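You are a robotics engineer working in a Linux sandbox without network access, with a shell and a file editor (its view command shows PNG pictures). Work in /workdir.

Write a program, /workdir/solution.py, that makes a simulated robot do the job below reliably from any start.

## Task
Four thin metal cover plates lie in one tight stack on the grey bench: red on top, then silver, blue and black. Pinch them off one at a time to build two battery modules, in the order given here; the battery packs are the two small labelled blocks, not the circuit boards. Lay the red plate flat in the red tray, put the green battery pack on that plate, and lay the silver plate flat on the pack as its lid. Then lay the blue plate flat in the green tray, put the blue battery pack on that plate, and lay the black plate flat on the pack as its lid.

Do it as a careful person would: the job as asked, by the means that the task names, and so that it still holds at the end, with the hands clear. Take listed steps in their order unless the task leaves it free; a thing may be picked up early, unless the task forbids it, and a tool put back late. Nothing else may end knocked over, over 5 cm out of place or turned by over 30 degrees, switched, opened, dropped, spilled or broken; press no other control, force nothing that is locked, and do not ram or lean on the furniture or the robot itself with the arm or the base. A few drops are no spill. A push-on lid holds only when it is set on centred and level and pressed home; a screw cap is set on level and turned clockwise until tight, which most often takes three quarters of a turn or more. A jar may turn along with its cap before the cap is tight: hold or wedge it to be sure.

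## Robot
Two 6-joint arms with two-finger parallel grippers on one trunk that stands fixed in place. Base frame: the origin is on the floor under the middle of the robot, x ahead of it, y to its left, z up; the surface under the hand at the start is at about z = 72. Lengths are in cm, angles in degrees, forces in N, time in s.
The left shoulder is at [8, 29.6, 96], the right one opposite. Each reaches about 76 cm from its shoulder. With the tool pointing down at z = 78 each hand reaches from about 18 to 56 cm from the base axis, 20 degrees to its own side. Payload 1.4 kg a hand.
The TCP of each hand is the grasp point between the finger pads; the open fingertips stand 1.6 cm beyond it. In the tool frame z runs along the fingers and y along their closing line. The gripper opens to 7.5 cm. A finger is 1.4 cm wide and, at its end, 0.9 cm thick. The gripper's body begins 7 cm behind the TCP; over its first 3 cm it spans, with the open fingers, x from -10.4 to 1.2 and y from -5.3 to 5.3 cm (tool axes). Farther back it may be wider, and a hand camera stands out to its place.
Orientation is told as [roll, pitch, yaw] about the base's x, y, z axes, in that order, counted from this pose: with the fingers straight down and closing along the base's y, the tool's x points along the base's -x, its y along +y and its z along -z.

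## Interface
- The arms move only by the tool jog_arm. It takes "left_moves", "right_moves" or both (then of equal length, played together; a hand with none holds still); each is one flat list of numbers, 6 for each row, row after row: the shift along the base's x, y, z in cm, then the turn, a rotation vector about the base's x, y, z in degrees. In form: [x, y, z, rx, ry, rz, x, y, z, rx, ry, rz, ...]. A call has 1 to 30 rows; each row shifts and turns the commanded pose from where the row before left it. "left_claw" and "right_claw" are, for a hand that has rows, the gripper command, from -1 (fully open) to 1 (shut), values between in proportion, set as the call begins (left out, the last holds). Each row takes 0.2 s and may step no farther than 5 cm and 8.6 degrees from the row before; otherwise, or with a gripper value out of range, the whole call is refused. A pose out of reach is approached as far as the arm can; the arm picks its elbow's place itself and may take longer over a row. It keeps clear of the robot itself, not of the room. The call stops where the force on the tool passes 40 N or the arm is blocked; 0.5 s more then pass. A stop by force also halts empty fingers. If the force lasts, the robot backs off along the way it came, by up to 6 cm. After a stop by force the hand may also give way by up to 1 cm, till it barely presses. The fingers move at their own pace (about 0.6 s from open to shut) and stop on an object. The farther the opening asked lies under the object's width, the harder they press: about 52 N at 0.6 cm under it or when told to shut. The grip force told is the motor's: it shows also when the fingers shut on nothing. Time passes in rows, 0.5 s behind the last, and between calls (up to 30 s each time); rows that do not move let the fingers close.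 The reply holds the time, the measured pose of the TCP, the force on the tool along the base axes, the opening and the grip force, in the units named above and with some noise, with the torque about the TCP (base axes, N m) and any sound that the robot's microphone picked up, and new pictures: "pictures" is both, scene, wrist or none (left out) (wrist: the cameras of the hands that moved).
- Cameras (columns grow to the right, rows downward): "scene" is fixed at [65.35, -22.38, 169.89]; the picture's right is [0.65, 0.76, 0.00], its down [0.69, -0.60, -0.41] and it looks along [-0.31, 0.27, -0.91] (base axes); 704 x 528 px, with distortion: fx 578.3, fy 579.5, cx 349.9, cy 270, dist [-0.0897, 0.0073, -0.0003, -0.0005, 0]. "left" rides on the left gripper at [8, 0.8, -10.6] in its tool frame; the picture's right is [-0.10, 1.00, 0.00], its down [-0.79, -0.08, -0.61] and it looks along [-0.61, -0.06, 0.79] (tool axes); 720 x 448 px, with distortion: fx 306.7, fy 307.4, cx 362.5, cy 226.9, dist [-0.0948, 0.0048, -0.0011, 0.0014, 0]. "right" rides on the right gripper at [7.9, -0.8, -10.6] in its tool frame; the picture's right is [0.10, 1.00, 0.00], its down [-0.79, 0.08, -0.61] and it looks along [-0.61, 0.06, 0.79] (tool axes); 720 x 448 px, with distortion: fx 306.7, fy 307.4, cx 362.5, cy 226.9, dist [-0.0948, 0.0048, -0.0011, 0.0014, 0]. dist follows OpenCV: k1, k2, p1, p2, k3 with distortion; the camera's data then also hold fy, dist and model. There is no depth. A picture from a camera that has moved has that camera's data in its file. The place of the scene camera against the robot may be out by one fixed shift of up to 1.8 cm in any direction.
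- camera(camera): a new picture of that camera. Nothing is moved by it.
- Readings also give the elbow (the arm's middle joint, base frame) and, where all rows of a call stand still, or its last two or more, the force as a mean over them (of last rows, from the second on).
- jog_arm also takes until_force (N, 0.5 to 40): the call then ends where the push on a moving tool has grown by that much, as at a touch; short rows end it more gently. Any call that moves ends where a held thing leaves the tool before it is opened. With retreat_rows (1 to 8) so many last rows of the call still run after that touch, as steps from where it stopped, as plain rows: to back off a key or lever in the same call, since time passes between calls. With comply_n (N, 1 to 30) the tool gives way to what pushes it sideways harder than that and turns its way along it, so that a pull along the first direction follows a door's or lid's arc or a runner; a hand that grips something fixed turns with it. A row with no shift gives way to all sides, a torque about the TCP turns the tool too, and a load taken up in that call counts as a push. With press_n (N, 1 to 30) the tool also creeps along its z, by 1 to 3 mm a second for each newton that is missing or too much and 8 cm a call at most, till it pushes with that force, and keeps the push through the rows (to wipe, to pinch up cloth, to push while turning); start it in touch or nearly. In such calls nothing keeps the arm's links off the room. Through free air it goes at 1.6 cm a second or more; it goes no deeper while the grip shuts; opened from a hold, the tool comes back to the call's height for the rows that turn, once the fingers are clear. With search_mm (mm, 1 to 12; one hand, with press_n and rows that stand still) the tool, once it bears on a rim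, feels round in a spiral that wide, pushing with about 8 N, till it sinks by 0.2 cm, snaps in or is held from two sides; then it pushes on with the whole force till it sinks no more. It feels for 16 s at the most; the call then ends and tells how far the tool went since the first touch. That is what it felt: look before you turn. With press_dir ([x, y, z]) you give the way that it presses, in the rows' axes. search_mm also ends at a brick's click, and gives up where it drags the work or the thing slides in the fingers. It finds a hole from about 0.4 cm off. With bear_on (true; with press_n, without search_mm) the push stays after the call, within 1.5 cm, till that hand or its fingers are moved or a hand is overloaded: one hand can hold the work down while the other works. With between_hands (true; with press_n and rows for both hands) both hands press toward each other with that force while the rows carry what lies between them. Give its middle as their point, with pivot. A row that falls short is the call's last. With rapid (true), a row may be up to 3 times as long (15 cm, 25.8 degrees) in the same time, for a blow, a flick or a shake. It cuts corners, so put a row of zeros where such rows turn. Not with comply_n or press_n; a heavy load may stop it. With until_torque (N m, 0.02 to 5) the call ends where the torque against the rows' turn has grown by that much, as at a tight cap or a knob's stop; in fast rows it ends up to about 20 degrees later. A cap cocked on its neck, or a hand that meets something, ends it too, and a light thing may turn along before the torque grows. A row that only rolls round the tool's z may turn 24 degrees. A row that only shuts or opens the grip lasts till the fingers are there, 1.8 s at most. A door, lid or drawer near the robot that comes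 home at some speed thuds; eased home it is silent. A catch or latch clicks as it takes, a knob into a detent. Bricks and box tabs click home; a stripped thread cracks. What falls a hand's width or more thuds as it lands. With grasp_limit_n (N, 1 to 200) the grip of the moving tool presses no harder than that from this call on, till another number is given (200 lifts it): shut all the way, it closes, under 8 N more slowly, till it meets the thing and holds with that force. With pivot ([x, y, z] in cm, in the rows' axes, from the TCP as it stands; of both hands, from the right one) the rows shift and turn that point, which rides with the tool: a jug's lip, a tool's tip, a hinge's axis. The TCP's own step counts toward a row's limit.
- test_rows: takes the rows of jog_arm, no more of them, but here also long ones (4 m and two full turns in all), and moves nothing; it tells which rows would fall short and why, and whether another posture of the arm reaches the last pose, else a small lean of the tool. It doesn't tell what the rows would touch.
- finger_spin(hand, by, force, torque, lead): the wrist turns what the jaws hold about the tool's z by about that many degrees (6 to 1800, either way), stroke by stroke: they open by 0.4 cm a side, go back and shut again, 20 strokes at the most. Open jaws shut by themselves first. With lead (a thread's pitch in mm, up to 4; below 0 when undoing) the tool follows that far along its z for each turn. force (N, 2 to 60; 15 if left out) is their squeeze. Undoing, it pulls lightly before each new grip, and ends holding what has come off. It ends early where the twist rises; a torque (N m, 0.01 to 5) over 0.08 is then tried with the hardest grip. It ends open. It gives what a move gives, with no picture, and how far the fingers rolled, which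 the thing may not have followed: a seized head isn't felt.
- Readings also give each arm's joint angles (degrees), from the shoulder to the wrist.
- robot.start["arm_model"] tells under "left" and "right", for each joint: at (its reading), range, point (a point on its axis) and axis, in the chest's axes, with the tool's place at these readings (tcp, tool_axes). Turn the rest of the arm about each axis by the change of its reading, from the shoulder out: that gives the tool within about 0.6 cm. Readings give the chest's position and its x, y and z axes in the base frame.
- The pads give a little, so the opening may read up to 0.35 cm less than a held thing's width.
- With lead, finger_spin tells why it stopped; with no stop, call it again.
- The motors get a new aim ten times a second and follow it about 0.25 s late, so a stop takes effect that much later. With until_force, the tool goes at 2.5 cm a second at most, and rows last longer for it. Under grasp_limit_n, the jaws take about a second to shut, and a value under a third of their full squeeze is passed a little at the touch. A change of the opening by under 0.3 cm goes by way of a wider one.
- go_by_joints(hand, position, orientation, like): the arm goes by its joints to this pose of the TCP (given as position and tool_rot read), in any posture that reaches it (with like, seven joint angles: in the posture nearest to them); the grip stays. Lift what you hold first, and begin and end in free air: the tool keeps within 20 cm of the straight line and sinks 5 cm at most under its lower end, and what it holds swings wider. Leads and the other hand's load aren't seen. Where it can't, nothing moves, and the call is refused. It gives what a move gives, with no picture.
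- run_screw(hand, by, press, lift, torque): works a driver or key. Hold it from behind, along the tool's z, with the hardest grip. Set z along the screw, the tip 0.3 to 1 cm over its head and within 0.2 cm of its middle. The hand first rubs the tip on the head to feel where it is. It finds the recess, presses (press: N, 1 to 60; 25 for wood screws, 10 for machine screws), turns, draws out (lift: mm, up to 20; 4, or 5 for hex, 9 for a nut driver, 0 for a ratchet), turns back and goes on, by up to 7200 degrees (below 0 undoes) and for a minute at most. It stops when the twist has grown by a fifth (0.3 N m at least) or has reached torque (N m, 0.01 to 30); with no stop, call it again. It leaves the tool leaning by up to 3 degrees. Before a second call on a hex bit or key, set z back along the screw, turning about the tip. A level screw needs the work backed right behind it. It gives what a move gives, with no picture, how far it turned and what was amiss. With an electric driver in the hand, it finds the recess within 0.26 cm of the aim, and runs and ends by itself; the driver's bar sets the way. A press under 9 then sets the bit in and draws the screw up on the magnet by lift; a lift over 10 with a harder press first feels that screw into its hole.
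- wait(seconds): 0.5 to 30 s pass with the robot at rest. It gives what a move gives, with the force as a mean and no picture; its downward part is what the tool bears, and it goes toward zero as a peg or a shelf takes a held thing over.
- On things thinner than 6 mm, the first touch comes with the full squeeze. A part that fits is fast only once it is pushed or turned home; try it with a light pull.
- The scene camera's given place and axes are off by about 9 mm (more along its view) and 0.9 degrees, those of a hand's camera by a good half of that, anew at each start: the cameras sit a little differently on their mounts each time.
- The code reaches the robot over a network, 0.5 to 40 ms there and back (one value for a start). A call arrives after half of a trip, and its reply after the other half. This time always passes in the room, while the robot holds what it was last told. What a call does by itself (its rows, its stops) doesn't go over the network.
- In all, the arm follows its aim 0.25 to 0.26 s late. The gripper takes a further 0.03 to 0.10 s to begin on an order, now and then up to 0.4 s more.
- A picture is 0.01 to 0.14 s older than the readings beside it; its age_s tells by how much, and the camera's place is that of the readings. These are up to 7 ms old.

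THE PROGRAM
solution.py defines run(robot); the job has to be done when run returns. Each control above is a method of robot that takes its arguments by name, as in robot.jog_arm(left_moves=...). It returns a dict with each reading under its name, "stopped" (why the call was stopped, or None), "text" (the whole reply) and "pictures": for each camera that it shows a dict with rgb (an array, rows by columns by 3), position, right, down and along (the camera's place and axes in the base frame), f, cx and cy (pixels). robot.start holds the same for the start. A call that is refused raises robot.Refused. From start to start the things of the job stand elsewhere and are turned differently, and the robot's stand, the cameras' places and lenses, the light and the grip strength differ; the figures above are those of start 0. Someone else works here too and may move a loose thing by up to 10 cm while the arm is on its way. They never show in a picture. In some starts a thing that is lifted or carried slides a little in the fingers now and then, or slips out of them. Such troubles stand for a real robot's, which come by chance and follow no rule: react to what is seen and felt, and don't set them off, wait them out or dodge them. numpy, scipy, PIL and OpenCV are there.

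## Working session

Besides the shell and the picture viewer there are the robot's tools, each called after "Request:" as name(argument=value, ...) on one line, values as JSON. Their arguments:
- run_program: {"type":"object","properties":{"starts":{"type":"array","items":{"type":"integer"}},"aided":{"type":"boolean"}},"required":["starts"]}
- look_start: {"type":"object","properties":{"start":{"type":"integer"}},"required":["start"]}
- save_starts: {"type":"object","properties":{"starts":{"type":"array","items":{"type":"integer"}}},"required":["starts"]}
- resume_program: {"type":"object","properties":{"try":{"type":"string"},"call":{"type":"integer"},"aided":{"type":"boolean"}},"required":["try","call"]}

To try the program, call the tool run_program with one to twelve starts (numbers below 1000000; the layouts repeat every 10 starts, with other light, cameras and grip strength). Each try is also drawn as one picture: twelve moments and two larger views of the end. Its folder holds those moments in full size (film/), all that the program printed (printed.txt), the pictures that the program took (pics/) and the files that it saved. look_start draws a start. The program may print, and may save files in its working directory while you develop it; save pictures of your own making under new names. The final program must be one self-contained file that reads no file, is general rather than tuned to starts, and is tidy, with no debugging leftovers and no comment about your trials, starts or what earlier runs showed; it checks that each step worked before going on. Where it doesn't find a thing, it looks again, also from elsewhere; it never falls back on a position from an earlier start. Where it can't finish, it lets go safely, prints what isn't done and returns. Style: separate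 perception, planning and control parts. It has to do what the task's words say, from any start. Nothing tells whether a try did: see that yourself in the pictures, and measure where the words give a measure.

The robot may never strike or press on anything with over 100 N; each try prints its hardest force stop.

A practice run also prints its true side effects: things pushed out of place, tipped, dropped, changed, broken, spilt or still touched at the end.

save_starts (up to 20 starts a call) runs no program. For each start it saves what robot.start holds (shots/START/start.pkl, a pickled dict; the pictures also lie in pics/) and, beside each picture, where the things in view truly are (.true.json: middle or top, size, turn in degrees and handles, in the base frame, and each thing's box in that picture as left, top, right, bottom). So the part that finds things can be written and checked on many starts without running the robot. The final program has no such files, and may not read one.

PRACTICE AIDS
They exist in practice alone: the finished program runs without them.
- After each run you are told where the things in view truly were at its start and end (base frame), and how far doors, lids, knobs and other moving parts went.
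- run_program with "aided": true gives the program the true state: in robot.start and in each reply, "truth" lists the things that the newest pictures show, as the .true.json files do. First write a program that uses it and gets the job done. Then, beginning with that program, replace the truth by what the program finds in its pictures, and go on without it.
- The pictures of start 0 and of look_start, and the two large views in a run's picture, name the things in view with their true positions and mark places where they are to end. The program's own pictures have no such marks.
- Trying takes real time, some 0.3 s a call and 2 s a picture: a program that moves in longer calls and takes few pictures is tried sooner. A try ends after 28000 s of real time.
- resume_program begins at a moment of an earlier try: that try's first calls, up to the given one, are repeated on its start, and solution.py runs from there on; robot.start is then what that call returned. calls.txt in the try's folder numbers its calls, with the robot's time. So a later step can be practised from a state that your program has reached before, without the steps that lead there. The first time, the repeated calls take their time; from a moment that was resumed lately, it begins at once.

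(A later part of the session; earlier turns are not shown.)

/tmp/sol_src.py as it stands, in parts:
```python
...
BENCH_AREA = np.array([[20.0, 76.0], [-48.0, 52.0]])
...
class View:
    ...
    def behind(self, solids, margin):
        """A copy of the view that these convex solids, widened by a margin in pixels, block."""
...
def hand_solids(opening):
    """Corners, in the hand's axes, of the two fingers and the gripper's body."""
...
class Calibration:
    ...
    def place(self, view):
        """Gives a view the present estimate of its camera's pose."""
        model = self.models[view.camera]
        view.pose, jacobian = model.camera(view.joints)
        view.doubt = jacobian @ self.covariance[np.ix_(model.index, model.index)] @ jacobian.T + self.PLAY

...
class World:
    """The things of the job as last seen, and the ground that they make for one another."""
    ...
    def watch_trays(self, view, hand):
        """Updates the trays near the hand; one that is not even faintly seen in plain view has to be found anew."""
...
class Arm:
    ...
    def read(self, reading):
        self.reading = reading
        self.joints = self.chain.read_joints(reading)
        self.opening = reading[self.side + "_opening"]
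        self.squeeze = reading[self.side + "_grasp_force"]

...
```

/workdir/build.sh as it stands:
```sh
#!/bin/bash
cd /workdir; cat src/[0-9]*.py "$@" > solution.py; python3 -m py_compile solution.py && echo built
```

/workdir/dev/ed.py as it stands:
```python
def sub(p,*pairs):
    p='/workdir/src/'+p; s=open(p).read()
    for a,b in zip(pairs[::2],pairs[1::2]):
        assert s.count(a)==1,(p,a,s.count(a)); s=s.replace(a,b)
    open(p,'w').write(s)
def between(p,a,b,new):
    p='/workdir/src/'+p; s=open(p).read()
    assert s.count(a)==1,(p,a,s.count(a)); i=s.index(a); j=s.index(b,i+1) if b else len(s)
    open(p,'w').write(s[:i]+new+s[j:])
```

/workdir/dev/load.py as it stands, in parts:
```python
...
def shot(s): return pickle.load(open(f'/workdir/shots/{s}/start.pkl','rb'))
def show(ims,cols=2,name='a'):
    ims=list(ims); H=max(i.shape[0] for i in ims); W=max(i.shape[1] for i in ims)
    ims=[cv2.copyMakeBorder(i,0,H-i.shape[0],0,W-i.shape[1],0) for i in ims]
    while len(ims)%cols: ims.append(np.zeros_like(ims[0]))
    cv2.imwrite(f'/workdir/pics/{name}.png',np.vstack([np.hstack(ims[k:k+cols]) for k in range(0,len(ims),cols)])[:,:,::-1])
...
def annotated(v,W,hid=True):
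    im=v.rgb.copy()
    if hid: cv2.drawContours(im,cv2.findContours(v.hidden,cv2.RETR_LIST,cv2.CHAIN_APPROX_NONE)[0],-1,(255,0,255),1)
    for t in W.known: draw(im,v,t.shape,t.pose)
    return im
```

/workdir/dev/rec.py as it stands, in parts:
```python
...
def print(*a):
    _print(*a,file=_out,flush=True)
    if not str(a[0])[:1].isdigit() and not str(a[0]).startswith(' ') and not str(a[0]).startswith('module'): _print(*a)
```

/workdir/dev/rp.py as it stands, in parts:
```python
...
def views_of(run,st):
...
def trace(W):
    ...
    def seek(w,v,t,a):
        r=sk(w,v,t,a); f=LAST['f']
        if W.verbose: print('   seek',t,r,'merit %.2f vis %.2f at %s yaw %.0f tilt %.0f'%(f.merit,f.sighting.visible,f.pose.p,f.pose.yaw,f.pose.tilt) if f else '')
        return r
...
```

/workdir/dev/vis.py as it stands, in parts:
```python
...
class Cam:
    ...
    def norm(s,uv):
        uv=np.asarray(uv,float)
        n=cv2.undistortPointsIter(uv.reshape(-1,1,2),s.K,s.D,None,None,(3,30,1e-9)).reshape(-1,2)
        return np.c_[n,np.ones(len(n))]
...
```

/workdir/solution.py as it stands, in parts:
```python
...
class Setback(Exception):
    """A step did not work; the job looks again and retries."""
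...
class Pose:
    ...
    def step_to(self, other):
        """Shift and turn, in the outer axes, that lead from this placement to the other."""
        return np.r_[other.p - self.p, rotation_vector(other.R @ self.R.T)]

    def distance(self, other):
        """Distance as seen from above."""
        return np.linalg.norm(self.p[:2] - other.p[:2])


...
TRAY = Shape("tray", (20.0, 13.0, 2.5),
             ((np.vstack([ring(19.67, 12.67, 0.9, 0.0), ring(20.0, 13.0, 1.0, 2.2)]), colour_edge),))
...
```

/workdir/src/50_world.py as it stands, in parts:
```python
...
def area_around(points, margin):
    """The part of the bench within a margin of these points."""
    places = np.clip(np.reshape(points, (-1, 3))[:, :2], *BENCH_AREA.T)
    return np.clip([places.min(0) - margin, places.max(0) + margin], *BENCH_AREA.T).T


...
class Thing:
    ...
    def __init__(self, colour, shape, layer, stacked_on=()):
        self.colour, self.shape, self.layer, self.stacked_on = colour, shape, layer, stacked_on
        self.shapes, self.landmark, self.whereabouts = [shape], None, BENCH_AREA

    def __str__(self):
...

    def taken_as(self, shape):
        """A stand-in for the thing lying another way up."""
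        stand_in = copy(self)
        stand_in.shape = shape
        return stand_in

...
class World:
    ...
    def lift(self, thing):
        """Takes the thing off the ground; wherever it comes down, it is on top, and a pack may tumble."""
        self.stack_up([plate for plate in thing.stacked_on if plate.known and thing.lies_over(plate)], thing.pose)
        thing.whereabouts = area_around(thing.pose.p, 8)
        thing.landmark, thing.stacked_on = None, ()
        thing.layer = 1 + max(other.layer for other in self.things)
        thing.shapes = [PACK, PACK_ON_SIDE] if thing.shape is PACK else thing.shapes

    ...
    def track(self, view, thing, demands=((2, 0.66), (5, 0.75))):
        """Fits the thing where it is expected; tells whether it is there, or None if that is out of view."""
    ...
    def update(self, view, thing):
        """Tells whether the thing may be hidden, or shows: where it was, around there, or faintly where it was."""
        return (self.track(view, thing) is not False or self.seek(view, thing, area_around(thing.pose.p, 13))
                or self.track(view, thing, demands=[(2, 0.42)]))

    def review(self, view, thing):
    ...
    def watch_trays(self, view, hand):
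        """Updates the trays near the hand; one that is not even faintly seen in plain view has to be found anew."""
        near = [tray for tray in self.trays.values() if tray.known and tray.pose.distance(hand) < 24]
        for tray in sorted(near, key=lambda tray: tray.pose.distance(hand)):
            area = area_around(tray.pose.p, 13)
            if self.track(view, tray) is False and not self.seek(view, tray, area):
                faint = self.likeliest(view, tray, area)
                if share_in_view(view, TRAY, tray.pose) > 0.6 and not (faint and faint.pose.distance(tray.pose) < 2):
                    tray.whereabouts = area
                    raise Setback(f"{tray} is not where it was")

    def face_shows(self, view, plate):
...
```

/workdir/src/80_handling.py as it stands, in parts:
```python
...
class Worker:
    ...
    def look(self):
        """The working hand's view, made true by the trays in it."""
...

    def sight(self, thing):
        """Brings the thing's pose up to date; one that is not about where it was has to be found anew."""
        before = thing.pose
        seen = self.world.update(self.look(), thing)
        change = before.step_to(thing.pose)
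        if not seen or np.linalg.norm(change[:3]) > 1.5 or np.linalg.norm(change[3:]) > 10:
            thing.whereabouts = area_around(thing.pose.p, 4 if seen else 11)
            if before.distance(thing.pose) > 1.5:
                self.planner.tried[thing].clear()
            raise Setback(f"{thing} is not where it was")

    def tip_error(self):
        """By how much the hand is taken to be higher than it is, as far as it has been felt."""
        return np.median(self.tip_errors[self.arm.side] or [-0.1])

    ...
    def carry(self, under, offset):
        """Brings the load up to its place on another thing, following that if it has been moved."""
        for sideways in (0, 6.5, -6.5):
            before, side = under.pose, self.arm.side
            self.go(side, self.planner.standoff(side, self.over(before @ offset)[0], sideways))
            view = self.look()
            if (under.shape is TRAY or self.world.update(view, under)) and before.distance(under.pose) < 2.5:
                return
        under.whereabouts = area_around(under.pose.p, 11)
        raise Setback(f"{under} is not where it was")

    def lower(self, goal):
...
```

View /workdir/runs/042_start241/film.png

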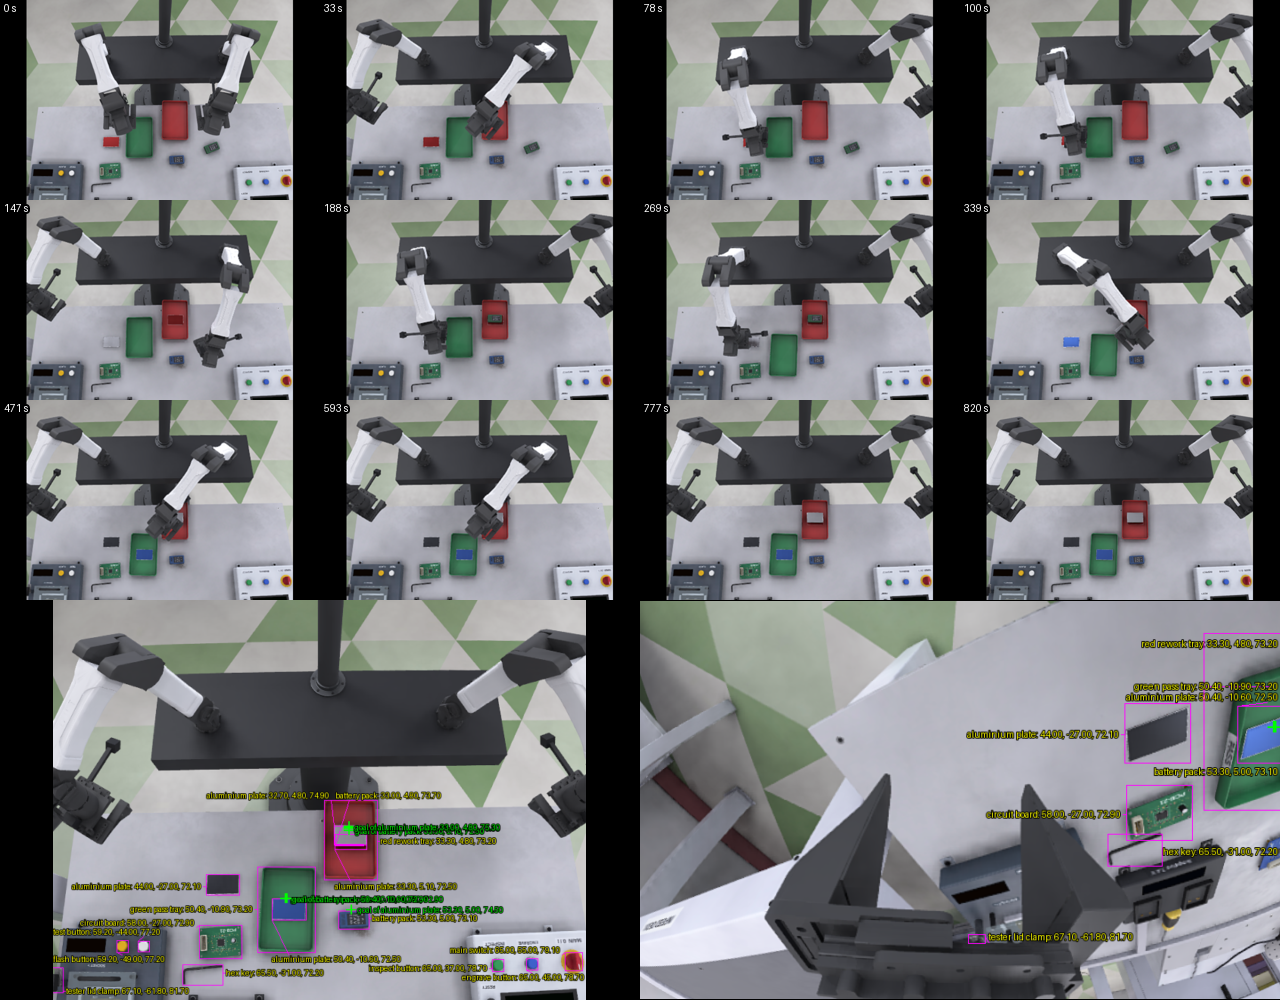

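```bash
cd /workdir; ls runs/042_start241/pics | grep png | tr '\n' ' '; cat src/60_planning.py | head -120
```

```text
000_left.png 000_right.png 000_scene.png 006_scene.png 010_left.png 012_left.png 015_left.png 017_left.png 020_left.png 024_right.png 026_right.png 029_right.png 031_right.png 034_right.png 039_right.png 041_right.png 058_right.png 066_right.png 068_right.png 080_right.png 086_left.png 089_left.png 091_left.png 101_left.png 108_left.png 118_left.png 123_right.png 127_right.png 129_right.png 143_right.png 164_right.png 169_right.png 171_right.png 186_right.png 204_right.png 211_right.png 213_right.png 216_right.png 220_right.png 222_right.png 235_right.png 243_right.png 254_right.png 257_right.png 260_right.png 274_right.png 283_right.png 285_right.png 296_right.png 299_right.png 302_right.png 306_left.png 310_right.png 313_right.png 317_left.png 321_right.png 324_right.png 328_left.png 332_right.png 335_right.png 339_left.png 343_right.png 346_right.png 350_left.png 354_right.png 357_right.png 361_left.png 365_right.png 368_right.png 371_left.png 376_right.png 379_right.png 382_left.png 387_right.png 390_right.png 393_left.png 397_right.png 401_right.png 404_left.png 408_right.png 411_right.png 415_left.png 419_right.png 422_right.png 425_left.png 

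# ---------------------------------------------------------------------------
# Planning
# ---------------------------------------------------------------------------

@dataclass
class Grip:
    """A way to take a thing across its width: the hand, in the thing's axes, as it closes and as it holds."""

    closing: Pose
    holding: Pose
    shallow: bool
    risk: float
    side: str = None
    strain: float = 0.0
    spin: float = 0.0

    @property
    def cost(self):
        return self.risk + self.strain


class Planner:
    """Chooses grips, places, viewpoints and routes that the arms reach without strain."""

    RELAY_COST = 9.0
    CLEARANCES = (0.0, 0.35, 0.8)
    TIPPING = Pose([0, 0, 0.8], attitude(0, 0, 45))
    FINGER_SECTIONS = ((0.0, -0.4, 0.3, 0.55), (0.9, -0.9, 1.1, 0.8), (2.2, -1.0, 1.4, 1.0), (3.6, -1.1, 1.8, 1.3))
    HAND_CORNERS = np.array([[x, y, z] for (x, z), y in product(((10.4, 8.6), (-10.5, 10.0)), (-4.0, 4.0))])

    def __init__(self, world):
        self.world, self.models = world, world.calibration.models
        self.tried = defaultdict(list)

    def strain(self, side, hand):
        """How near this pose is to the ends of the arm's reach (infinite beyond), and the wrist's spin."""
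        model = self.models[side]
        joints = model.joints_for(hand)
        if joints is None or not 29 < joints[2] < 150:
            return np.inf, 0.0
        if (joints < model.chain.limits[:, 0] + 4).any() or (joints > model.chain.limits[:, 1] - 4).any():
            return np.inf, 0.0
        return (max(0, 50 - joints[2]) / 18) ** 2 + (max(0, abs(joints[5]) - 95) / 20) ** 2, joints[5]

    def column_strain(self, side, hand):
        """The same for coming down to this pose from above."""
        strain, spin = self.strain(side, hand)
        return (strain if np.isinf(strain) else max(strain, self.strain(side, hand.raised(6))[0])), spin

    def has_room(self, hands, gaps, obstacles, margin=0.0):
        """Whether the hand clears the obstacles at each pose, while its fingers move between two gaps."""
        fingers = np.array([[x, sign * y, z] for z, back, front, thickness in self.FINGER_SECTIONS
                            for x in np.linspace(back - margin, front + margin, 6) for sign in (-1, 1)
                            for y in np.linspace(gaps[0] / 2, gaps[1] / 2 + thickness + margin, 7)])
        points = np.array([hand @ fingers for hand in hands])
        lowest = np.array([(hand @ self.HAND_CORNERS)[:, 2].min() for hand in hands])
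        return (points[..., 2] > ground(points, obstacles) - 0.05).all(1) & (lowest > BENCH_Z + 3.5)

    def repeats(self, thing, side, hand):
        """How often the hand has been about there, in the thing's axes, in vain."""
        return sum(other_side == side and other.distance(hand) < 0.5 and abs(wrapped(other.yaw - hand.yaw)) < 20
                   for other_side, other in self.tried[thing])

    @staticmethod
    def plate_grips(shape, plain):
        """Grips on a plate's edges, each finger reaching just beneath its face or well beyond it."""
        _, width, thickness = shape.size
        reaches = (PINCH_DEPTH, 0.4, 0.65)
        depths = zip(reaches, reaches) if plain else product(reaches, repeat=2)
        places, leans = ((0,), (0, 7, 14)) if plain else (np.arange(-4, 5) * 0.8, (0, 7, 14, -12, 24, -24))
        for (right, left), along, lean in product(depths, places, leans):
            shallow = min(right, left) == PINCH_DEPTH
            if not shallow or 0 <= lean <= 14 and abs(along) < 3:
                roll = np.degrees((right - left) / width)
                tips = Pose([along, 0, thickness - (right + left) / 2], attitude(0, lean, roll))
                hand = tips @ Pose([TIP_EDGE * np.sign(lean), 0, 0])
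                askew = np.array([lean / 6, along / 1.2, roll / 3] if shallow else [lean / 16, along / 2.4, roll / 5])
                yield Grip(hand, hand, shallow, askew @ askew + 0.65 - min(right, left))

    @staticmethod
    def pack_grips(shape, plain):
        """Grips on a pack's sides; a rolled hand reaches farther, and the pack turns to its fingers."""
        places, rolls = ((0,), (0,)) if plain else ((0, 1.5, -1.5), (0, 7, -7, 14, -14, 19, -19))
        for depth, along, lean, roll in product((1.6, 1.1), places, (0, 8, 16, 24, 31), rolls):
            tips = [along + 0.8 * np.tan(np.radians(lean)), 0, shape.size[2] - depth + lean / 150]
            holding = Pose(tips, attitude(0, lean))
            closing = holding.raised(2.0 * np.sin(np.radians(abs(roll)))) @ Pose(R=attitude(0, 0, roll))
            askew = np.array([lean / 20, along / 1.2, roll / 8, (1.6 - depth) / 0.4])
            if depth > 1.5 or abs(roll) < 10:
                yield Grip(closing, holding, False, askew @ askew)

    def grips(self, thing, pose, plain=False):
        """The grips, or just the plain ones, with which the arms can take the thing there, the easiest first."""
        shape, obstacles, grips = thing.shape, self.world.around(thing), []
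        can_feel = pose.tilt < 12 and len(self.world.firm_spots(thing, pose)) > 0
        ways = [replace(grip, closing=turn @ grip.closing, holding=turn @ grip.holding)
                for grip in (self.plate_grips if shape is PLATE else self.pack_grips)(shape, plain)
                for turn in (Pose(), Pose().turned(180)) if can_feel or not grip.shallow]
        deepest = [(pose @ grip.closing).raised(-0.25 if shape is PLATE and not grip.shallow else 0) for grip in ways]
        fitting, *roomy = (self.has_room(deepest, (shape.size[1] - 0.6, shape.opening), obstacles, margin)
                           for margin in self.CLEARANCES)
        tightness = 1.6 * np.logical_not(roomy).sum(0)
        for (grip, tight), side in product(compress(zip(ways, tightness), fitting), SIDES):
            strain, spin = self.column_strain(side, pose @ grip.closing)
            if np.isfinite(strain):
                risk = grip.risk + tight + 3 * (grip.shallow and pose.tilt > 1)
                strain += 0 if plain else self.repeats(thing, side, grip.closing) * (1 if grip.shallow else 2)
                grips.append(replace(grip, risk=risk, side=side, strain=strain, spin=spin))
        return sorted(grips, key=lambda grip: grip.cost)

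    def touches(self, plate, grip):
        """For each finger, where its tip is in the hand, and the hand, in the plate's axes, as it alone touches."""
        spots, closing = self.world.firm_spots(plate, plate.pose), grip.closing
        lean = np.degrees(np.arcsin(closing.R[2, 0]))
        across = attitude(closing.yaw)[:, 1]
        if not len(spots):
            raise Setback(f"{plate} would tip at a touch")
        touches = []
```

```bash
cd /workdir; cat > dev/q2.py <<'EOF'
exec(open('/workdir/dev/rp.py').read())
run='042_start241'; st=shot(241); W=World(st); trace(W); W.verbose=False
ims=[]
for n,v,rgb in views_of(run,st):
    W.calibration.place(v)
    if v.camera=='scene':
        if n<10:
            for t in W.trays.values(): W.seek(v,t,BENCH_AREA)
        continue
    hand=W.calibration.models[v.camera].hand(v.joints)
    v=v.behind([hand@s for s in hand_solids(6.2)],20)
    W.verbose=n>=283
    if W.verbose: print(n,v.camera,hand.p,'yaw %.0f'%hand.yaw)
    try: W.watch_trays(v,hand)
    except Setback as e:
        print(n,e)
        for t in W.trays.values(): t.whereabouts=None
    if n>=296:
        v.rgb=rgb; ims.append(cv2.resize(annotated(v,W),None,fx=.85,fy=.85))
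    if n>=313: break
show(ims,2)
EOF
python dev/q2.py; sed -n 296,315p runs/042_start241/calls.txt | cut -c1-150
```

```text
283 right [ 44.71 -26.94  76.23] yaw 90
285 right [51.7  -8.02 76.41] yaw 88
   track the red tray True vis 0.58 sup 0.79 sur 1 [34.23  4.91 72.  ] yaw -1 tilt 0
296 right [ 51.53 -10.57  76.58] yaw 88
   track the red tray True vis 0.51 sup 0.75 sur 1 [34.22  4.91 72.  ] yaw -1 tilt 0
299 right [51.14 -9.87 77.78] yaw 88
   track the red tray False vis 0.68 sup 0.47 sur 0 [34.22  4.91 71.99] yaw -1 tilt 0
   seek the red tray False merit 0.38 vis 0.75 at [29.29  9.2  72.  ] yaw -81 tilt 0
299 the red tray is not where it was
302 right [37.02  1.37 84.83] yaw 46
306 left [36.74  2.19 81.01] yaw -42
310 right [ 51.61 -10.06  77.86] yaw 89
   track the green tray True vis 0.69 sup 0.78 sur 14 [ 51.48 -10.66  72.  ] yaw -2 tilt 0
   track the red tray False vis 0.69 sup 0.45 sur 1 [34.21  4.93 71.99] yaw -1 tilt 0
   seek the red tray False merit 0.40 vis 0.76 at [29.3   9.11 72.  ] yaw -81 tilt 0
310 the red tray is not where it was
313 right [36.85  1.46 84.96] yaw 46
296 561.7 s jog_arm
297 561.7 s camera
298 569.2 s jog_arm
299 575.2 s jog_arm
300 575.9 s jog_arm
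301 575.9 s camera
302 580.6 s jog_arm
303 581.4 s jog_arm
304 581.4 s camera
305 587.9 s jog_arm
306 592.9 s jog_arm
307 592.9 s camera
308 600.3 s jog_arm
309 606.3 s jog_arm
310 607.0 s jog_arm
311 607.0 s camera
312 611.8 s jog_arm
313 612.5 s jog_arm
314 612.5 s camera
315 619.2 s jog_arm
```

View /workdir/pics/a.png

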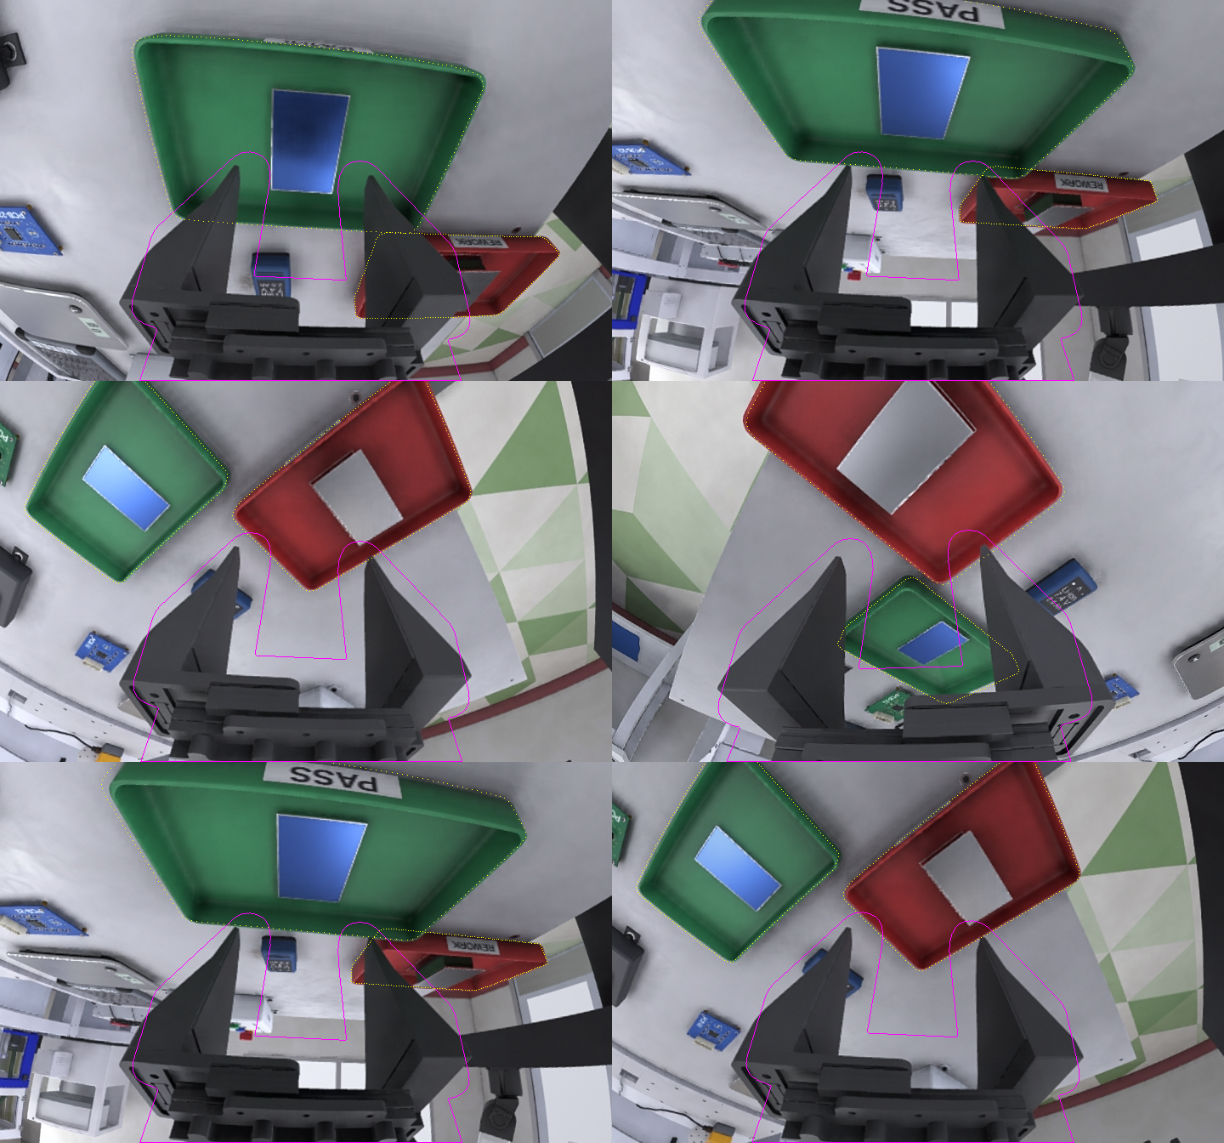

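```bash
cd /workdir; cat dev/ed.py; cat dev/hook.py; cat dev/rec.py | head -80; cat dev/lg.sh; cat dev/drop.py dev/near.py
```

```text
def sub(p,*pairs):
    p='/workdir/src/'+p; s=open(p).read()
    for a,b in zip(pairs[::2],pairs[1::2]):
        assert s.count(a)==1,(p,a,s.count(a)); s=s.replace(a,b)
    open(p,'w').write(s)
def between(p,a,b,new):
    p='/workdir/src/'+p; s=open(p).read()
    assert s.count(a)==1,(p,a,s.count(a)); i=s.index(a); j=s.index(b,i+1) if b else len(s)
    open(p,'w').write(s[:i]+new+s[j:])


# ---- dev hooks ----
def _truth_of(rec,thing,pose):
    key={'tray':'tray','pack':'battery pack','plate':'plate'}[thing.shape.name]
    c=[t for t in (rec.truth or []) if key in t['name'] and 'yaw' in t]
    if not c: return ''
    mid=pose@[0,0,thing.shape.size[2]/2]; t=min(c,key=lambda t:np.linalg.norm((t['centre']-mid)*[1,1,3]))
    return 'err %s yaw %.0f tilt %.0f/%.0f'%(mid-t['centre'],wrapped(pose.yaw-t['yaw']-90*(thing.shape is PACK),180),pose.tilt,t['tilt'])
def _wrap(cls,name,after=None,before=None):
    f=getattr(cls,name)
    def g(self,*a,**k):
        if before: before(self,*a,**k)
        t=_time.process_time(); r=f(self,*a,**k)
        if after: after(self,r,_time.process_time()-t,*a,**k)
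        return r
    setattr(cls,name,g)
R=None; LAST={}
def _keep(w,view,dt):
    arm=w.arm if view.camera!='scene' else None
    R.views.append(dict(n=R.n,cam=view.camera,pic=R.pic,joints=view.joints,opening=arm.opening if arm else None,pose=view.pose.twist,doubt=view.doubt,hand=arm.hand.twist if arm else None,hidden=cv2.imencode('.png',view.hidden)[1],
        held=str(w.load.thing) if w.load else None,side=[str(t) for t in w.world.known if t.shape is PACK_ON_SIDE],things={str(t):(t.pose.twist,t.layer,len(t.stacked_on)) for t in w.world.known},truth=R.truth))
    print('  look v%d %s n%d t%.0f cpu %.1f'%(len(R.views)-1,view.camera,R.n,R.t,dt))
_wrap(World,'watch_trays',before=lambda w,v,h:LAST.__setitem__('view',v))
_look=Worker.look
def _look2(w):
    t=_time.process_time()
    try:
        LAST['view']=_look(w); return LAST['view']
    finally: _keep(w,LAST['view'],_time.process_time()-t)
Worker.look=_look2
_wrap(Worker,'survey',_keep)
_fo=fit_outline
def fit_outline(*a):
    LAST['s']=_fo(*a); return LAST['s']
def _tr(w,r,dt,view,thing,**k):
    s=LAST.get('s')
    if r is None and thing.shape is TRAY: return
    if r and thing.shape is TRAY and s.support>.8: return
    print('    track',thing,r,'vis %.2f sup %.2f sur %.0f'%(s.visible,s.support,s.surprise) if s and r is not None else '',_truth_of(R,thing,thing.pose))
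_wrap(World,'track',_tr)
def _bf(w,r,dt,v,t,g): LAST['f']=r; LAST['sh']=t.shape
_wrap(World,'best_fit',_bf)
def _sk(w,r,dt,view,thing,area):
    f=LAST['f']; print('    seek',thing,'SIDE' if r and thing.shape is PACK_ON_SIDE else '',r,'cpu %.1f'%dt,'merit %.2f vis %.2f at %s'%(f.merit,f.sighting.visible,f.pose.p) if f else '',_truth_of(R,thing,thing.pose) if r else '')
_wrap(World,'seek',_sk)
_wrap(Worker,'take',before=lambda w,t,g:print(' TAKE',t,'n%d t%.0f'%(R.n,R.t),g.side,'shallow' if g.shallow else 'deep','risk %.1f strain %.1f'%(g.risk,g.strain),g.closing.twist))
_wrap(Worker,'drag',before=lambda w,t,s,o,e:print('DRAG',t,'n%d'%R.n,t.pose.p,'tilt %.0f'%t.pose.tilt,'to',e.p))
_wrap(Planner,'drag',lambda p,r,dt,v,t,sh:print('  dragplan',t,'away' if sh else '',' cpu %.1f'%dt,r and (r[0],r[1].twist)))
_wrap(Job,'set_aside',before=lambda j,t,g,o=None:print('ASIDE',t,o is not None))
_wrap(Job,'find',before=lambda j,t:print(' FIND',t,'n%d'%R.n,t.whereabouts.ravel()))
_wrap(Planner,'module_place',lambda p,r,dt,tray,parts:print('  module cpu %.1f'%dt,r and (tray.pose.inverse@r).twist))
def _ff(w,r,dt,plate,grip): LAST['face']=r; print('  felt %.2f deeper %.2f'%(w.tip_errors[w.arm.side][-1],w.deeper),((plate.pose@grip.closing).inverse@r).twist)
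_wrap(Worker,'felt_pose',_ff)
_wrap(Arm,'feel_down',lambda a,r,dt:print('    give %.2f'%r))
_wrap(Planner,'spare_place',lambda p,r,dt,*a:print('  spare cpu %.1f'%dt,r[0] and r[0].twist))
_wrap(Worker,'pinch',lambda w,r,dt,p,g:print('  pinch',r,'n%d t%.0f'%(R.n,R.t),(LAST['face'].inverse@w.arm.hand).twist,w.arm.opening,w.arm.squeeze))
_wrap(Worker,'clasp',lambda w,r,dt,p,g:print('  clasp',r,'n%d t%.0f'%(R.n,R.t),((p.pose@g.closing).inverse@w.arm.hand).twist,w.arm.opening,w.arm.squeeze))
_wrap(Worker,'tip_over',before=lambda w,g:print('TIP OVER n%d'%R.n,g.twist))
_wrap(Arm,'set_opening',lambda a,r,dt,o:abs(o-4.7)<.01 and 'face' in LAST and print('    shut',(LAST['face'].inverse@a.hand).p,a.opening,a.squeeze))
def _sd(w,goal): LAST['goal']=goal; LAST['thing']=w.load.thing; LAST['hand']=w.over(goal)[1]
_wrap(Worker,'set_down',lambda w,r,dt,goal:print('  RESULT',LAST['thing'],(goal.inverse@LAST['thing'].pose).twist),_sd)
_wrap(Worker,'let_go',before=lambda w:print('  let go n%d t%.0f'%(R.n,R.t),(LAST['hand'].inverse@w.arm.hand).twist if 'hand' in LAST else ''))
def run(robot):
    global R
    R=Rec(robot)
    try: Job(R).run()
    finally:
        R.save(); print('end n%d t%.0f cpu %.0f'%(R.n,R.t,_time.process_time()))


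# ---- dev recorder ----
import pickle, time as _time
np.set_printoptions(precision=2, suppress=True, linewidth=200)
class Rec:
    def __init__(s, robot):
        s.r=robot; s.start=robot.start; s.Refused=robot.Refused; s.n=0; s.log=[]; s.views=[]; s.truth={}; s.t=0; s.note(robot.start)
    def note(s,o):
        if o.get('truth'): s.truth=o['truth']
        s.t=o.get('time_s',s.t)
    def __getattr__(s, name):
        def call(*a,**k):
            o=getattr(s.r,name)(*a,**k); s.n+=1; s.note(o)
            s.log.append((name,k,{a:b for a,b in o.items() if a!='pictures'}))
            if o.get('stopped'): print('   STOP',s.n,o['stopped'])
            for c,p in (o.get('pictures') or {}).items(): s.pic=dict({a:b for a,b in p.items() if a!='rgb'},png=cv2.imencode('.png',p['rgb'])[1])
            return o
        return call
    def save(s):
        st={k:v for k,v in s.start.items() if k!='pictures'}; st['pictures']={c:{a:b for a,b in p.items() if a!='rgb'} for c,p in s.start['pictures'].items()}
        pickle.dump(dict(start=st,log=s.log,views=[]),open('rec.pkl','wb'))
        for k in range(0,len(s.views),50): pickle.dump(s.views[k:k+50],open('views%02d.pkl'%(k//50),'wb'))
_out=open('out.txt','w'); _print=print
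def print(*a):
    _print(*a,file=_out,flush=True)
    if not str(a[0])[:1].isdigit() and not str(a[0]).startswith(' ') and not str(a[0]).startswith('module'): _print(*a)
#!/bin/bash
# lg.sh RUN from-regex [lines]
grep -v 'give\|module cpu' /workdir/runs/$1/out.txt | awk '/^  look/{v=$2; next} {print v, $0}' | awk '!/track .* True vis .* sup (0\.9|1\.0)/ || /tilt [1-9]/' | grep -v 'track the .* tray True' | awk -v p="$2" '$0~p{f=1} f' | head -${3:-60} | cut -c1-150


# ---- dev: forced drops ----
_DROP=dict(rng=None,count=Counter(),w=None)
DROP_P={'plate':0.65,'pack':0.45}
_follow=Arm.follow; _go=Worker.go
def _go2(w,side,hand):
    _DROP['w']=w; return _go(w,side,hand)
Worker.go=_go2
def _follow2(arm,path):
    w=_DROP['w']
    if _DROP['rng'] is None: _DROP['rng']=np.random.default_rng(int(R.start['pictures']['scene']['rgb'].sum())+DROP_SEED)
    rng=_DROP['rng']
    if w and w.load and arm.holds and _DROP['count'][w.load.thing]<2 and rng.random()<DROP_P[w.load.thing.shape.name]:
        _DROP['count'][w.load.thing]+=1
        aims=arm.aims_along(path,speed=4.5); k=max(1,int(len(aims)*rng.uniform(0.12,1.0)))
        arm.send(aims[:k])
        claw=1-2*(w.load.thing.shape.size[1]+1.5)/7.5
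        arm.send(aims[k:k+2] or aims[-1:],**{arm.side+'_claw':claw})
        raise Setback('FORCED DROP of %s at n%d %s'%(w.load.thing,R.n,arm.hand.p))
    return _follow(arm,path)
Arm.follow=_follow2
DROP_SEED=0


# ---- dev: forced drops next to the goal ----
_NEAR=dict(rng=None,count=Counter())
_carry=Worker.carry
def _carry2(w,under,offset):
    if _NEAR['rng'] is None: _NEAR['rng']=np.random.default_rng(int(R.start['pictures']['scene']['rgb'].sum()))
    rng=_NEAR['rng']; th=w.load.thing; arm=w.arm
    p={'pack':0.85,'tray':0.3,'plate':0.3}[under.shape.name]
    _NEAR['count'][th]+=1
    if _NEAR['count'][th]==1 and rng.random()<p:
        _carry(w,under,offset)
        for _ in range(60):
            loc=Pose.level(rng.uniform(-5,5),rng.choice([-1,1])*rng.uniform(2.2,5),0,rng.normal(0,20))
            g=under.pose@offset@loc
            if g.p[0]>27 and w.planner.facing(w.load.grip,g)[0]<2.5: break
        w.go(arm.side,w.over(g)[0])
        arm.send([arm.aim],**{arm.side+'_claw':1-2*(th.shape.size[1]+2.0)/7.5})
        raise Setback('FORCED DROP of %s at n%d %s'%(th,R.n,loc.twist))
    return _carry(w,under,offset)
Worker.carry=_carry2
```

```bash
cd /workdir; sed -n 120,300p src/60_planning.py
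```

```text
        touches = []
        for sign in (-1, 1):
            spot = spots[np.linalg.norm(spots - closing.p - 1.3 * sign * across, axis=1).argmin()]
            half = np.clip((PLATE.opening / 2 + sign * spot @ across) / 2, 0.8, 2.2)
            tip = np.array([-TIP_EDGE * np.sign(round(lean)), sign * half, 0])
            touches.append((tip, Pose(spot, attitude(closing.yaw, lean, -2.5 * sign)) @ Pose(-tip)))
        return touches

    def facing(self, grip, goal):
        """The cost of bringing a held thing to the goal the easier way round, and the goal turned that way."""
        options = []
        for turned in (goal, Pose(goal.p, attitude(180) @ goal.R)):
            strain, spin = self.column_strain(grip.side, turned @ grip.holding)
            options.append((strain + abs(spin - grip.spin) / 200, turned))
        return min(options, key=lambda option: option[0])

    def transfer(self, grips, goal, limit=np.inf):
        """The cost, under a limit, of the best of these grips for bringing a thing to the goal, and that grip."""
        best, tried = (limit, None), set()
        for grip in grips:
            key = grip.side, grip.holding.p.tobytes(), grip.holding.R.tobytes()
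            if grip.cost < best[0] and key not in tried:
                tried.add(key)
                cost = grip.cost + self.facing(grip, goal)[0]
                best = (cost, grip) if cost < best[0] else best
        return best

    def module_place(self, tray, parts):
        """The pose in the tray at which the parts, each given with its grips, are stacked most easily."""
        places = [((along / 4) ** 2 + (across / 1.8) ** 2 + (0.8 if yaw % 90 else 0),
                   tray.pose @ Pose.level(along, across, TRAY_FLOOR, yaw))
                  for along, across, yaw in product((0, 2, -2, 4.3, -4.3), (0, 1.4, -1.4), range(0, 180, 15))]
        plate, best, lowest = parts[0][0], None, 8 * self.RELAY_COST
        for cost, place in sorted(places, key=lambda option: option[0]):
            if cost >= lowest:
                break
            room = np.vstack([place @ PLATE.footprint(0.8), place @ ring(2.0, PLATE.opening + 2.2, 0.05, 0.0)])
            if np.abs(ground(room, self.world.around(plate)) - place.p[2]).max() > 0.15:
                continue
            goal = place
            for thing, grips in parts:
                direct, grip = self.transfer(grips, goal, min(self.RELAY_COST, lowest - cost))
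                cost += direct
                if grip is None and cost < lowest:
                    cost += self.transfer(self.grips(thing, goal, plain=True), goal, lowest - cost)[0]
                goal = goal.raised(thing.shape.size[2])
            if cost < lowest:
                best, lowest = place, cost
        return best

    def spare_place(self, view, thing, grips, near, onward=None):
        """A bare spot of the bench, and a grip for it, from which an arm can bring the thing on to a goal.
        A pack on its side is to be set down there beyond its tipping point."""
        cluttered, surroundings = self.world.clutter(view), self.world.known
        margin, posture = (5.0, self.TIPPING) if thing.shape is PACK_ON_SIDE else (2.0, Pose())
        points = [np.array([x, y, BENCH_Z]) for x, y in product(range(27, 58, 3), range(-42, 43, 3))]
        best, lowest = (None, None), np.inf
        for point, yaw in product(sorted(points, key=lambda point: np.linalg.norm(point - near)), (0, 45, 90, 135)):
            spot, detour = Pose(point, attitude(yaw)), np.linalg.norm(point - near) / 10
            if detour >= lowest:
                break
            room = spot @ thing.shape.footprint(margin)
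            if (ground(room, surroundings) > BENCH_Z).any() or cluttered(room):
                continue
            cost, grip = self.transfer(grips, spot @ posture, min(lowest - detour, 3 * self.RELAY_COST))
            if grip:
                cost += self.transfer(self.grips(thing.taken_as(thing.shapes[0]), spot, plain=True), onward or spot)[0]
            if grip and detour + cost < lowest:
                best, lowest = (spot @ posture, grip), detour + cost
        return best

    def slides(self, thing):
        """Costs and halfway and end poses of the straight ways along which the thing slides, never uphill."""
        least = 6 if self.tried[thing] else 1.5
        for heading in range(0, 360, 20):
            way, stations = attitude(heading)[:, 0], [self.world.rest(thing, thing.pose)]
            for distance in np.arange(0.5, 12.1, 0.5):
                stations.append(self.world.rest(thing, stations[-1].shifted(way / 2)))
                if stations[-1].p[2] > min(station.p[2] for station in stations) + 0.06:
                    break
                if distance in (2, 3, 4, 5.5, 7.5, 9.5, 12):
                    yield max(distance, 2 * least - distance) / 4, stations[len(stations) // 2], stations[-2]

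    def rubbing_hand(self, thing, halfway, end):
        """The cost, the arm and its fingertips' pose, in the thing's axes, that best slide the thing to the end."""
        pose, (length, width, height) = thing.pose, thing.shape.size
        way = (end.p - pose.p) / end.distance(pose)
        lead = (way @ pose.R - 10 * pose.R[2])[:2] * (1 if thing.shape is PLATE else -1)
        ideal = np.r_[lead / np.abs(lead / [length / 2 - 1.3, width / 2 - 1.3]).max(), height]
        firm = self.world.firm_spots(thing, pose)
        spots = [ideal, np.array([0, 0, height]), ideal * [1, -1, 1], ideal * [-1, 1, 1]]
        options = []
        for spot, lean, yaw in product(spots, (0, 15, 30), range(0, 360, 30)):
            spot = firm[np.linalg.norm(firm - spot, axis=1).argmin()] if len(firm) else spot
            hands = [Pose(station @ spot, attitude(yaw, lean)) for station in (pose, halfway, end)]
            options.append((np.linalg.norm(spot - ideal) / 3 + lean / 15, hands))
        best, others = (np.inf, None, None), [other for other in self.world.known if other is not thing]
        for cost, hands in sorted(options, key=lambda option: option[0]):
            if cost < best[0] and self.has_room([hand.raised(0.4) for hand in hands], (0, 0.6), others, 0.5).all():
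                for side in SIDES:
                    offset = pose.inverse @ hands[0]
                    strain = max(self.column_strain(side, hand)[0] for hand in hands[::2])
                    total = cost + strain + 2 * self.repeats(thing, side, offset)
                    best = (total, side, offset) if total < best[0] else best
        return best

    def drawback(self, thing, end, shunned):
        """What speaks against sliding the thing to this end: staying near a shunned pose, or else a poor grip."""
        if shunned:
            gain = end.distance(shunned) - thing.pose.distance(shunned)
            return 2 * max(0, 4 - gain) if gain > 1 else np.inf
        return min((grip.risk + grip.strain / 3 for grip in self.grips(thing, end, plain=True)), default=np.inf)

    def drag(self, view, thing, shunned):
        """The arm, its fingertips' pose on the thing, and the end of the thing's best slide."""
        cluttered, best, lowest = self.world.clutter(view), None, 30
        for cost, halfway, end in sorted(self.slides(thing), key=lambda slide: slide[0]):
            if cost < lowest and not any(cluttered(pose @ thing.shape.footprint(0.8)) for pose in (halfway, end)):
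                cost += self.drawback(thing, end, shunned)
                effort, side, offset = self.rubbing_hand(thing, halfway, end) if cost < lowest else (np.inf, None, None)
                if cost + effort < lowest:
                    best, lowest = (side, offset, end), cost + effort
        return best

    def heading(self, side, point):
        """The yaw at which the arm reaches straight out to this point."""
        x, y, _ = point - self.models[side].shoulder.p
        return np.degrees(np.arctan2(y, x))

    def viewpoint(self, side, point, height, turn=0.0, lean=0.0):
        """A pose at that height, turned and leaning about as asked, from which the camera sees the point."""
        for ahead, extra, swing in product((0, 4, 8, 12, 18, 24), (0, 15), (0, 20, -20, 45, -45, 90, -90)):
            level = Pose.level(*point[:2], BENCH_Z + height, self.heading(side, point) + turn + swing)
            hand = level @ Pose([4 - ahead, 0, 0], attitude(0, lean + extra))
            if self.strain(side, hand)[0] < 1.5:
                return hand
        return None

    def sweep(self, area):
        """Arms and poses from which the hands' cameras see an area bit by bit, its middle first."""
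        xs, ys = (np.linspace(low, high, 2 * int((high - low) / step) + 3)[1::2]
                  for (low, high), step in zip(area, (10, 18)))
        points = sorted(product(xs, ys), key=lambda point: np.linalg.norm(point - area.mean(1)))
        for turn, (x, y) in product((0, 70), points):
            side = "left" if y > 0 else "right"
            hand = self.viewpoint(side, np.array([x, y, BENCH_Z]), 13, turn * np.sign(y))
            if hand:
                yield side, hand

    def standoff(self, side, hand, sideways):
        """A pose a little beyond this one, and so far to the side, from which the camera sees under a load."""
        options = [hand.shifted(attitude(hand.yaw) @ [beyond, part * sideways, 0])
                   for part, beyond in product((1, 0.5, 0), (2.5, 1.2, 0))]
        return next((pose for pose in options if self.strain(side, pose)[0] < 3), hand)

    def route(self, side, start, end, shunned=()):
        """Joint angles along an even way between two postures, bowed away from some points if it can be."""
        model, shares = self.models[side], np.linspace(0, 1, 13)
        plain = np.linspace(start, end, len(shares))
        hands = [model.hand(joints) for joints in plain]
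        heights = np.linspace(hands[0].p[2], hands[-1].p[2], len(shares))
        chord = hands[-1].p - hands[0].p
        best, lowest, least_bend = plain, np.inf, min(42, start[2], end[2]) - 2
        for bow in (0, 0.1, -0.1, 0.2, -0.2, 0.3, -0.3):
            bowed = [Pose([*(hand.p[:2] + bow * np.sin(np.pi * share) * chord[1::-1] * [1, -1]), height], hand.R)
                     for hand, share, height in zip(hands, shares, heights)][1:-1]
            nearness = sum(max(0, 9 - hand.distance(Pose(point))) ** 2 for hand, point in product(bowed, shunned))
            if nearness + 40 * abs(bow) < lowest:
                path = [model.joints_for(hand) for hand in bowed]
                if all(joints is not None and least_bend < joints[2] < 153 for joints in path):
                    best, lowest = [start, *path, end], nearness + 40 * abs(bow)
        return best
```

```bash
cd /workdir; python - <<'EOF'
exec(open('dev/ed.py').read())
sub('50_world.py',
"""        self.shapes, self.landmark, self.whereabouts = [shape], None, BENCH_AREA
""","""        self.shapes, self.landmark, self.whereabouts, self.misses = [shape], None, BENCH_AREA, []
""",
'''    def taken_as(self, shape):
''','''    def miss(self, view):
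        """Notes that the thing does not show in this view, so that it has to be found anew."""
        self.misses.append((self.pose, view.pose.p))
        self.whereabouts = area_around(self.pose.p, 13 if self.shape is TRAY else 11)
        return Setback(f"{self} is not to be seen where it was")

    def is_hard_to_see(self, view):
        """Whether the thing has been missed from about there, and then found in the same place after all."""
        return any(pose.distance(self.pose) < 1.5 and np.linalg.norm(eye - view.pose.p) < 3
                   for pose, eye in self.misses)

    def taken_as(self, shape):
''',
"""        thing.landmark, thing.stacked_on = None, ()
""","""        thing.landmark, thing.stacked_on, thing.misses = None, (), []
""",
"""                or self.track(view, thing, demands=[(2, 0.42)]))
""","""                or self.track(view, thing, demands=[(2, 0.42)]) or thing.is_hard_to_see(view))
""",
"""            if self.track(view, tray) is False and not self.seek(view, tray, area):
""","""            if self.track(view, tray) is False and not self.seek(view, tray, area) and not tray.is_hard_to_see(view):
""",
"""                    tray.whereabouts = area
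                    raise Setback(f"{tray} is not where it was")
""","""                    raise tray.miss(view)
""")
between('80_handling.py','    def sight(self, thing):','    def tip_error(self):','''    def sight(self, thing):
        """Brings the thing's pose up to date; one that is not about where it was has to be found anew."""
        before, view = thing.pose, self.look()
        if not self.world.update(view, thing):
            raise thing.miss(view)
        change = before.step_to(thing.pose)
        if np.linalg.norm(change[:3]) > 1.5 or np.linalg.norm(change[3:]) > 10:
            thing.whereabouts = area_around(thing.pose.p, 4)
            if before.distance(thing.pose) > 1.5:
                self.planner.tried[thing].clear()
            raise Setback(f"{thing} has been moved")

''')
sub('80_handling.py',
"""        under.whereabouts = area_around(under.pose.p, 11)
        raise Setback(f"{under} is not where it was")
""","""        raise under.miss(view)
""")
EOF
grep -n "not where\|\.miss\b\|\.miss(" src/*.py; ./build.sh dev/rec.py dev/hook.py; python -c "import ast;ast.parse(open('solution.py').read())"; df -h /workdir | tail -1
```

```text
src/50_world.py:315:                    raise tray.miss(view)
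src/80_handling.py:75:            raise thing.miss(view)
src/80_handling.py:204:        raise under.miss(view)
built
/dev/vda        252G  6.5G   75G   8% /
```

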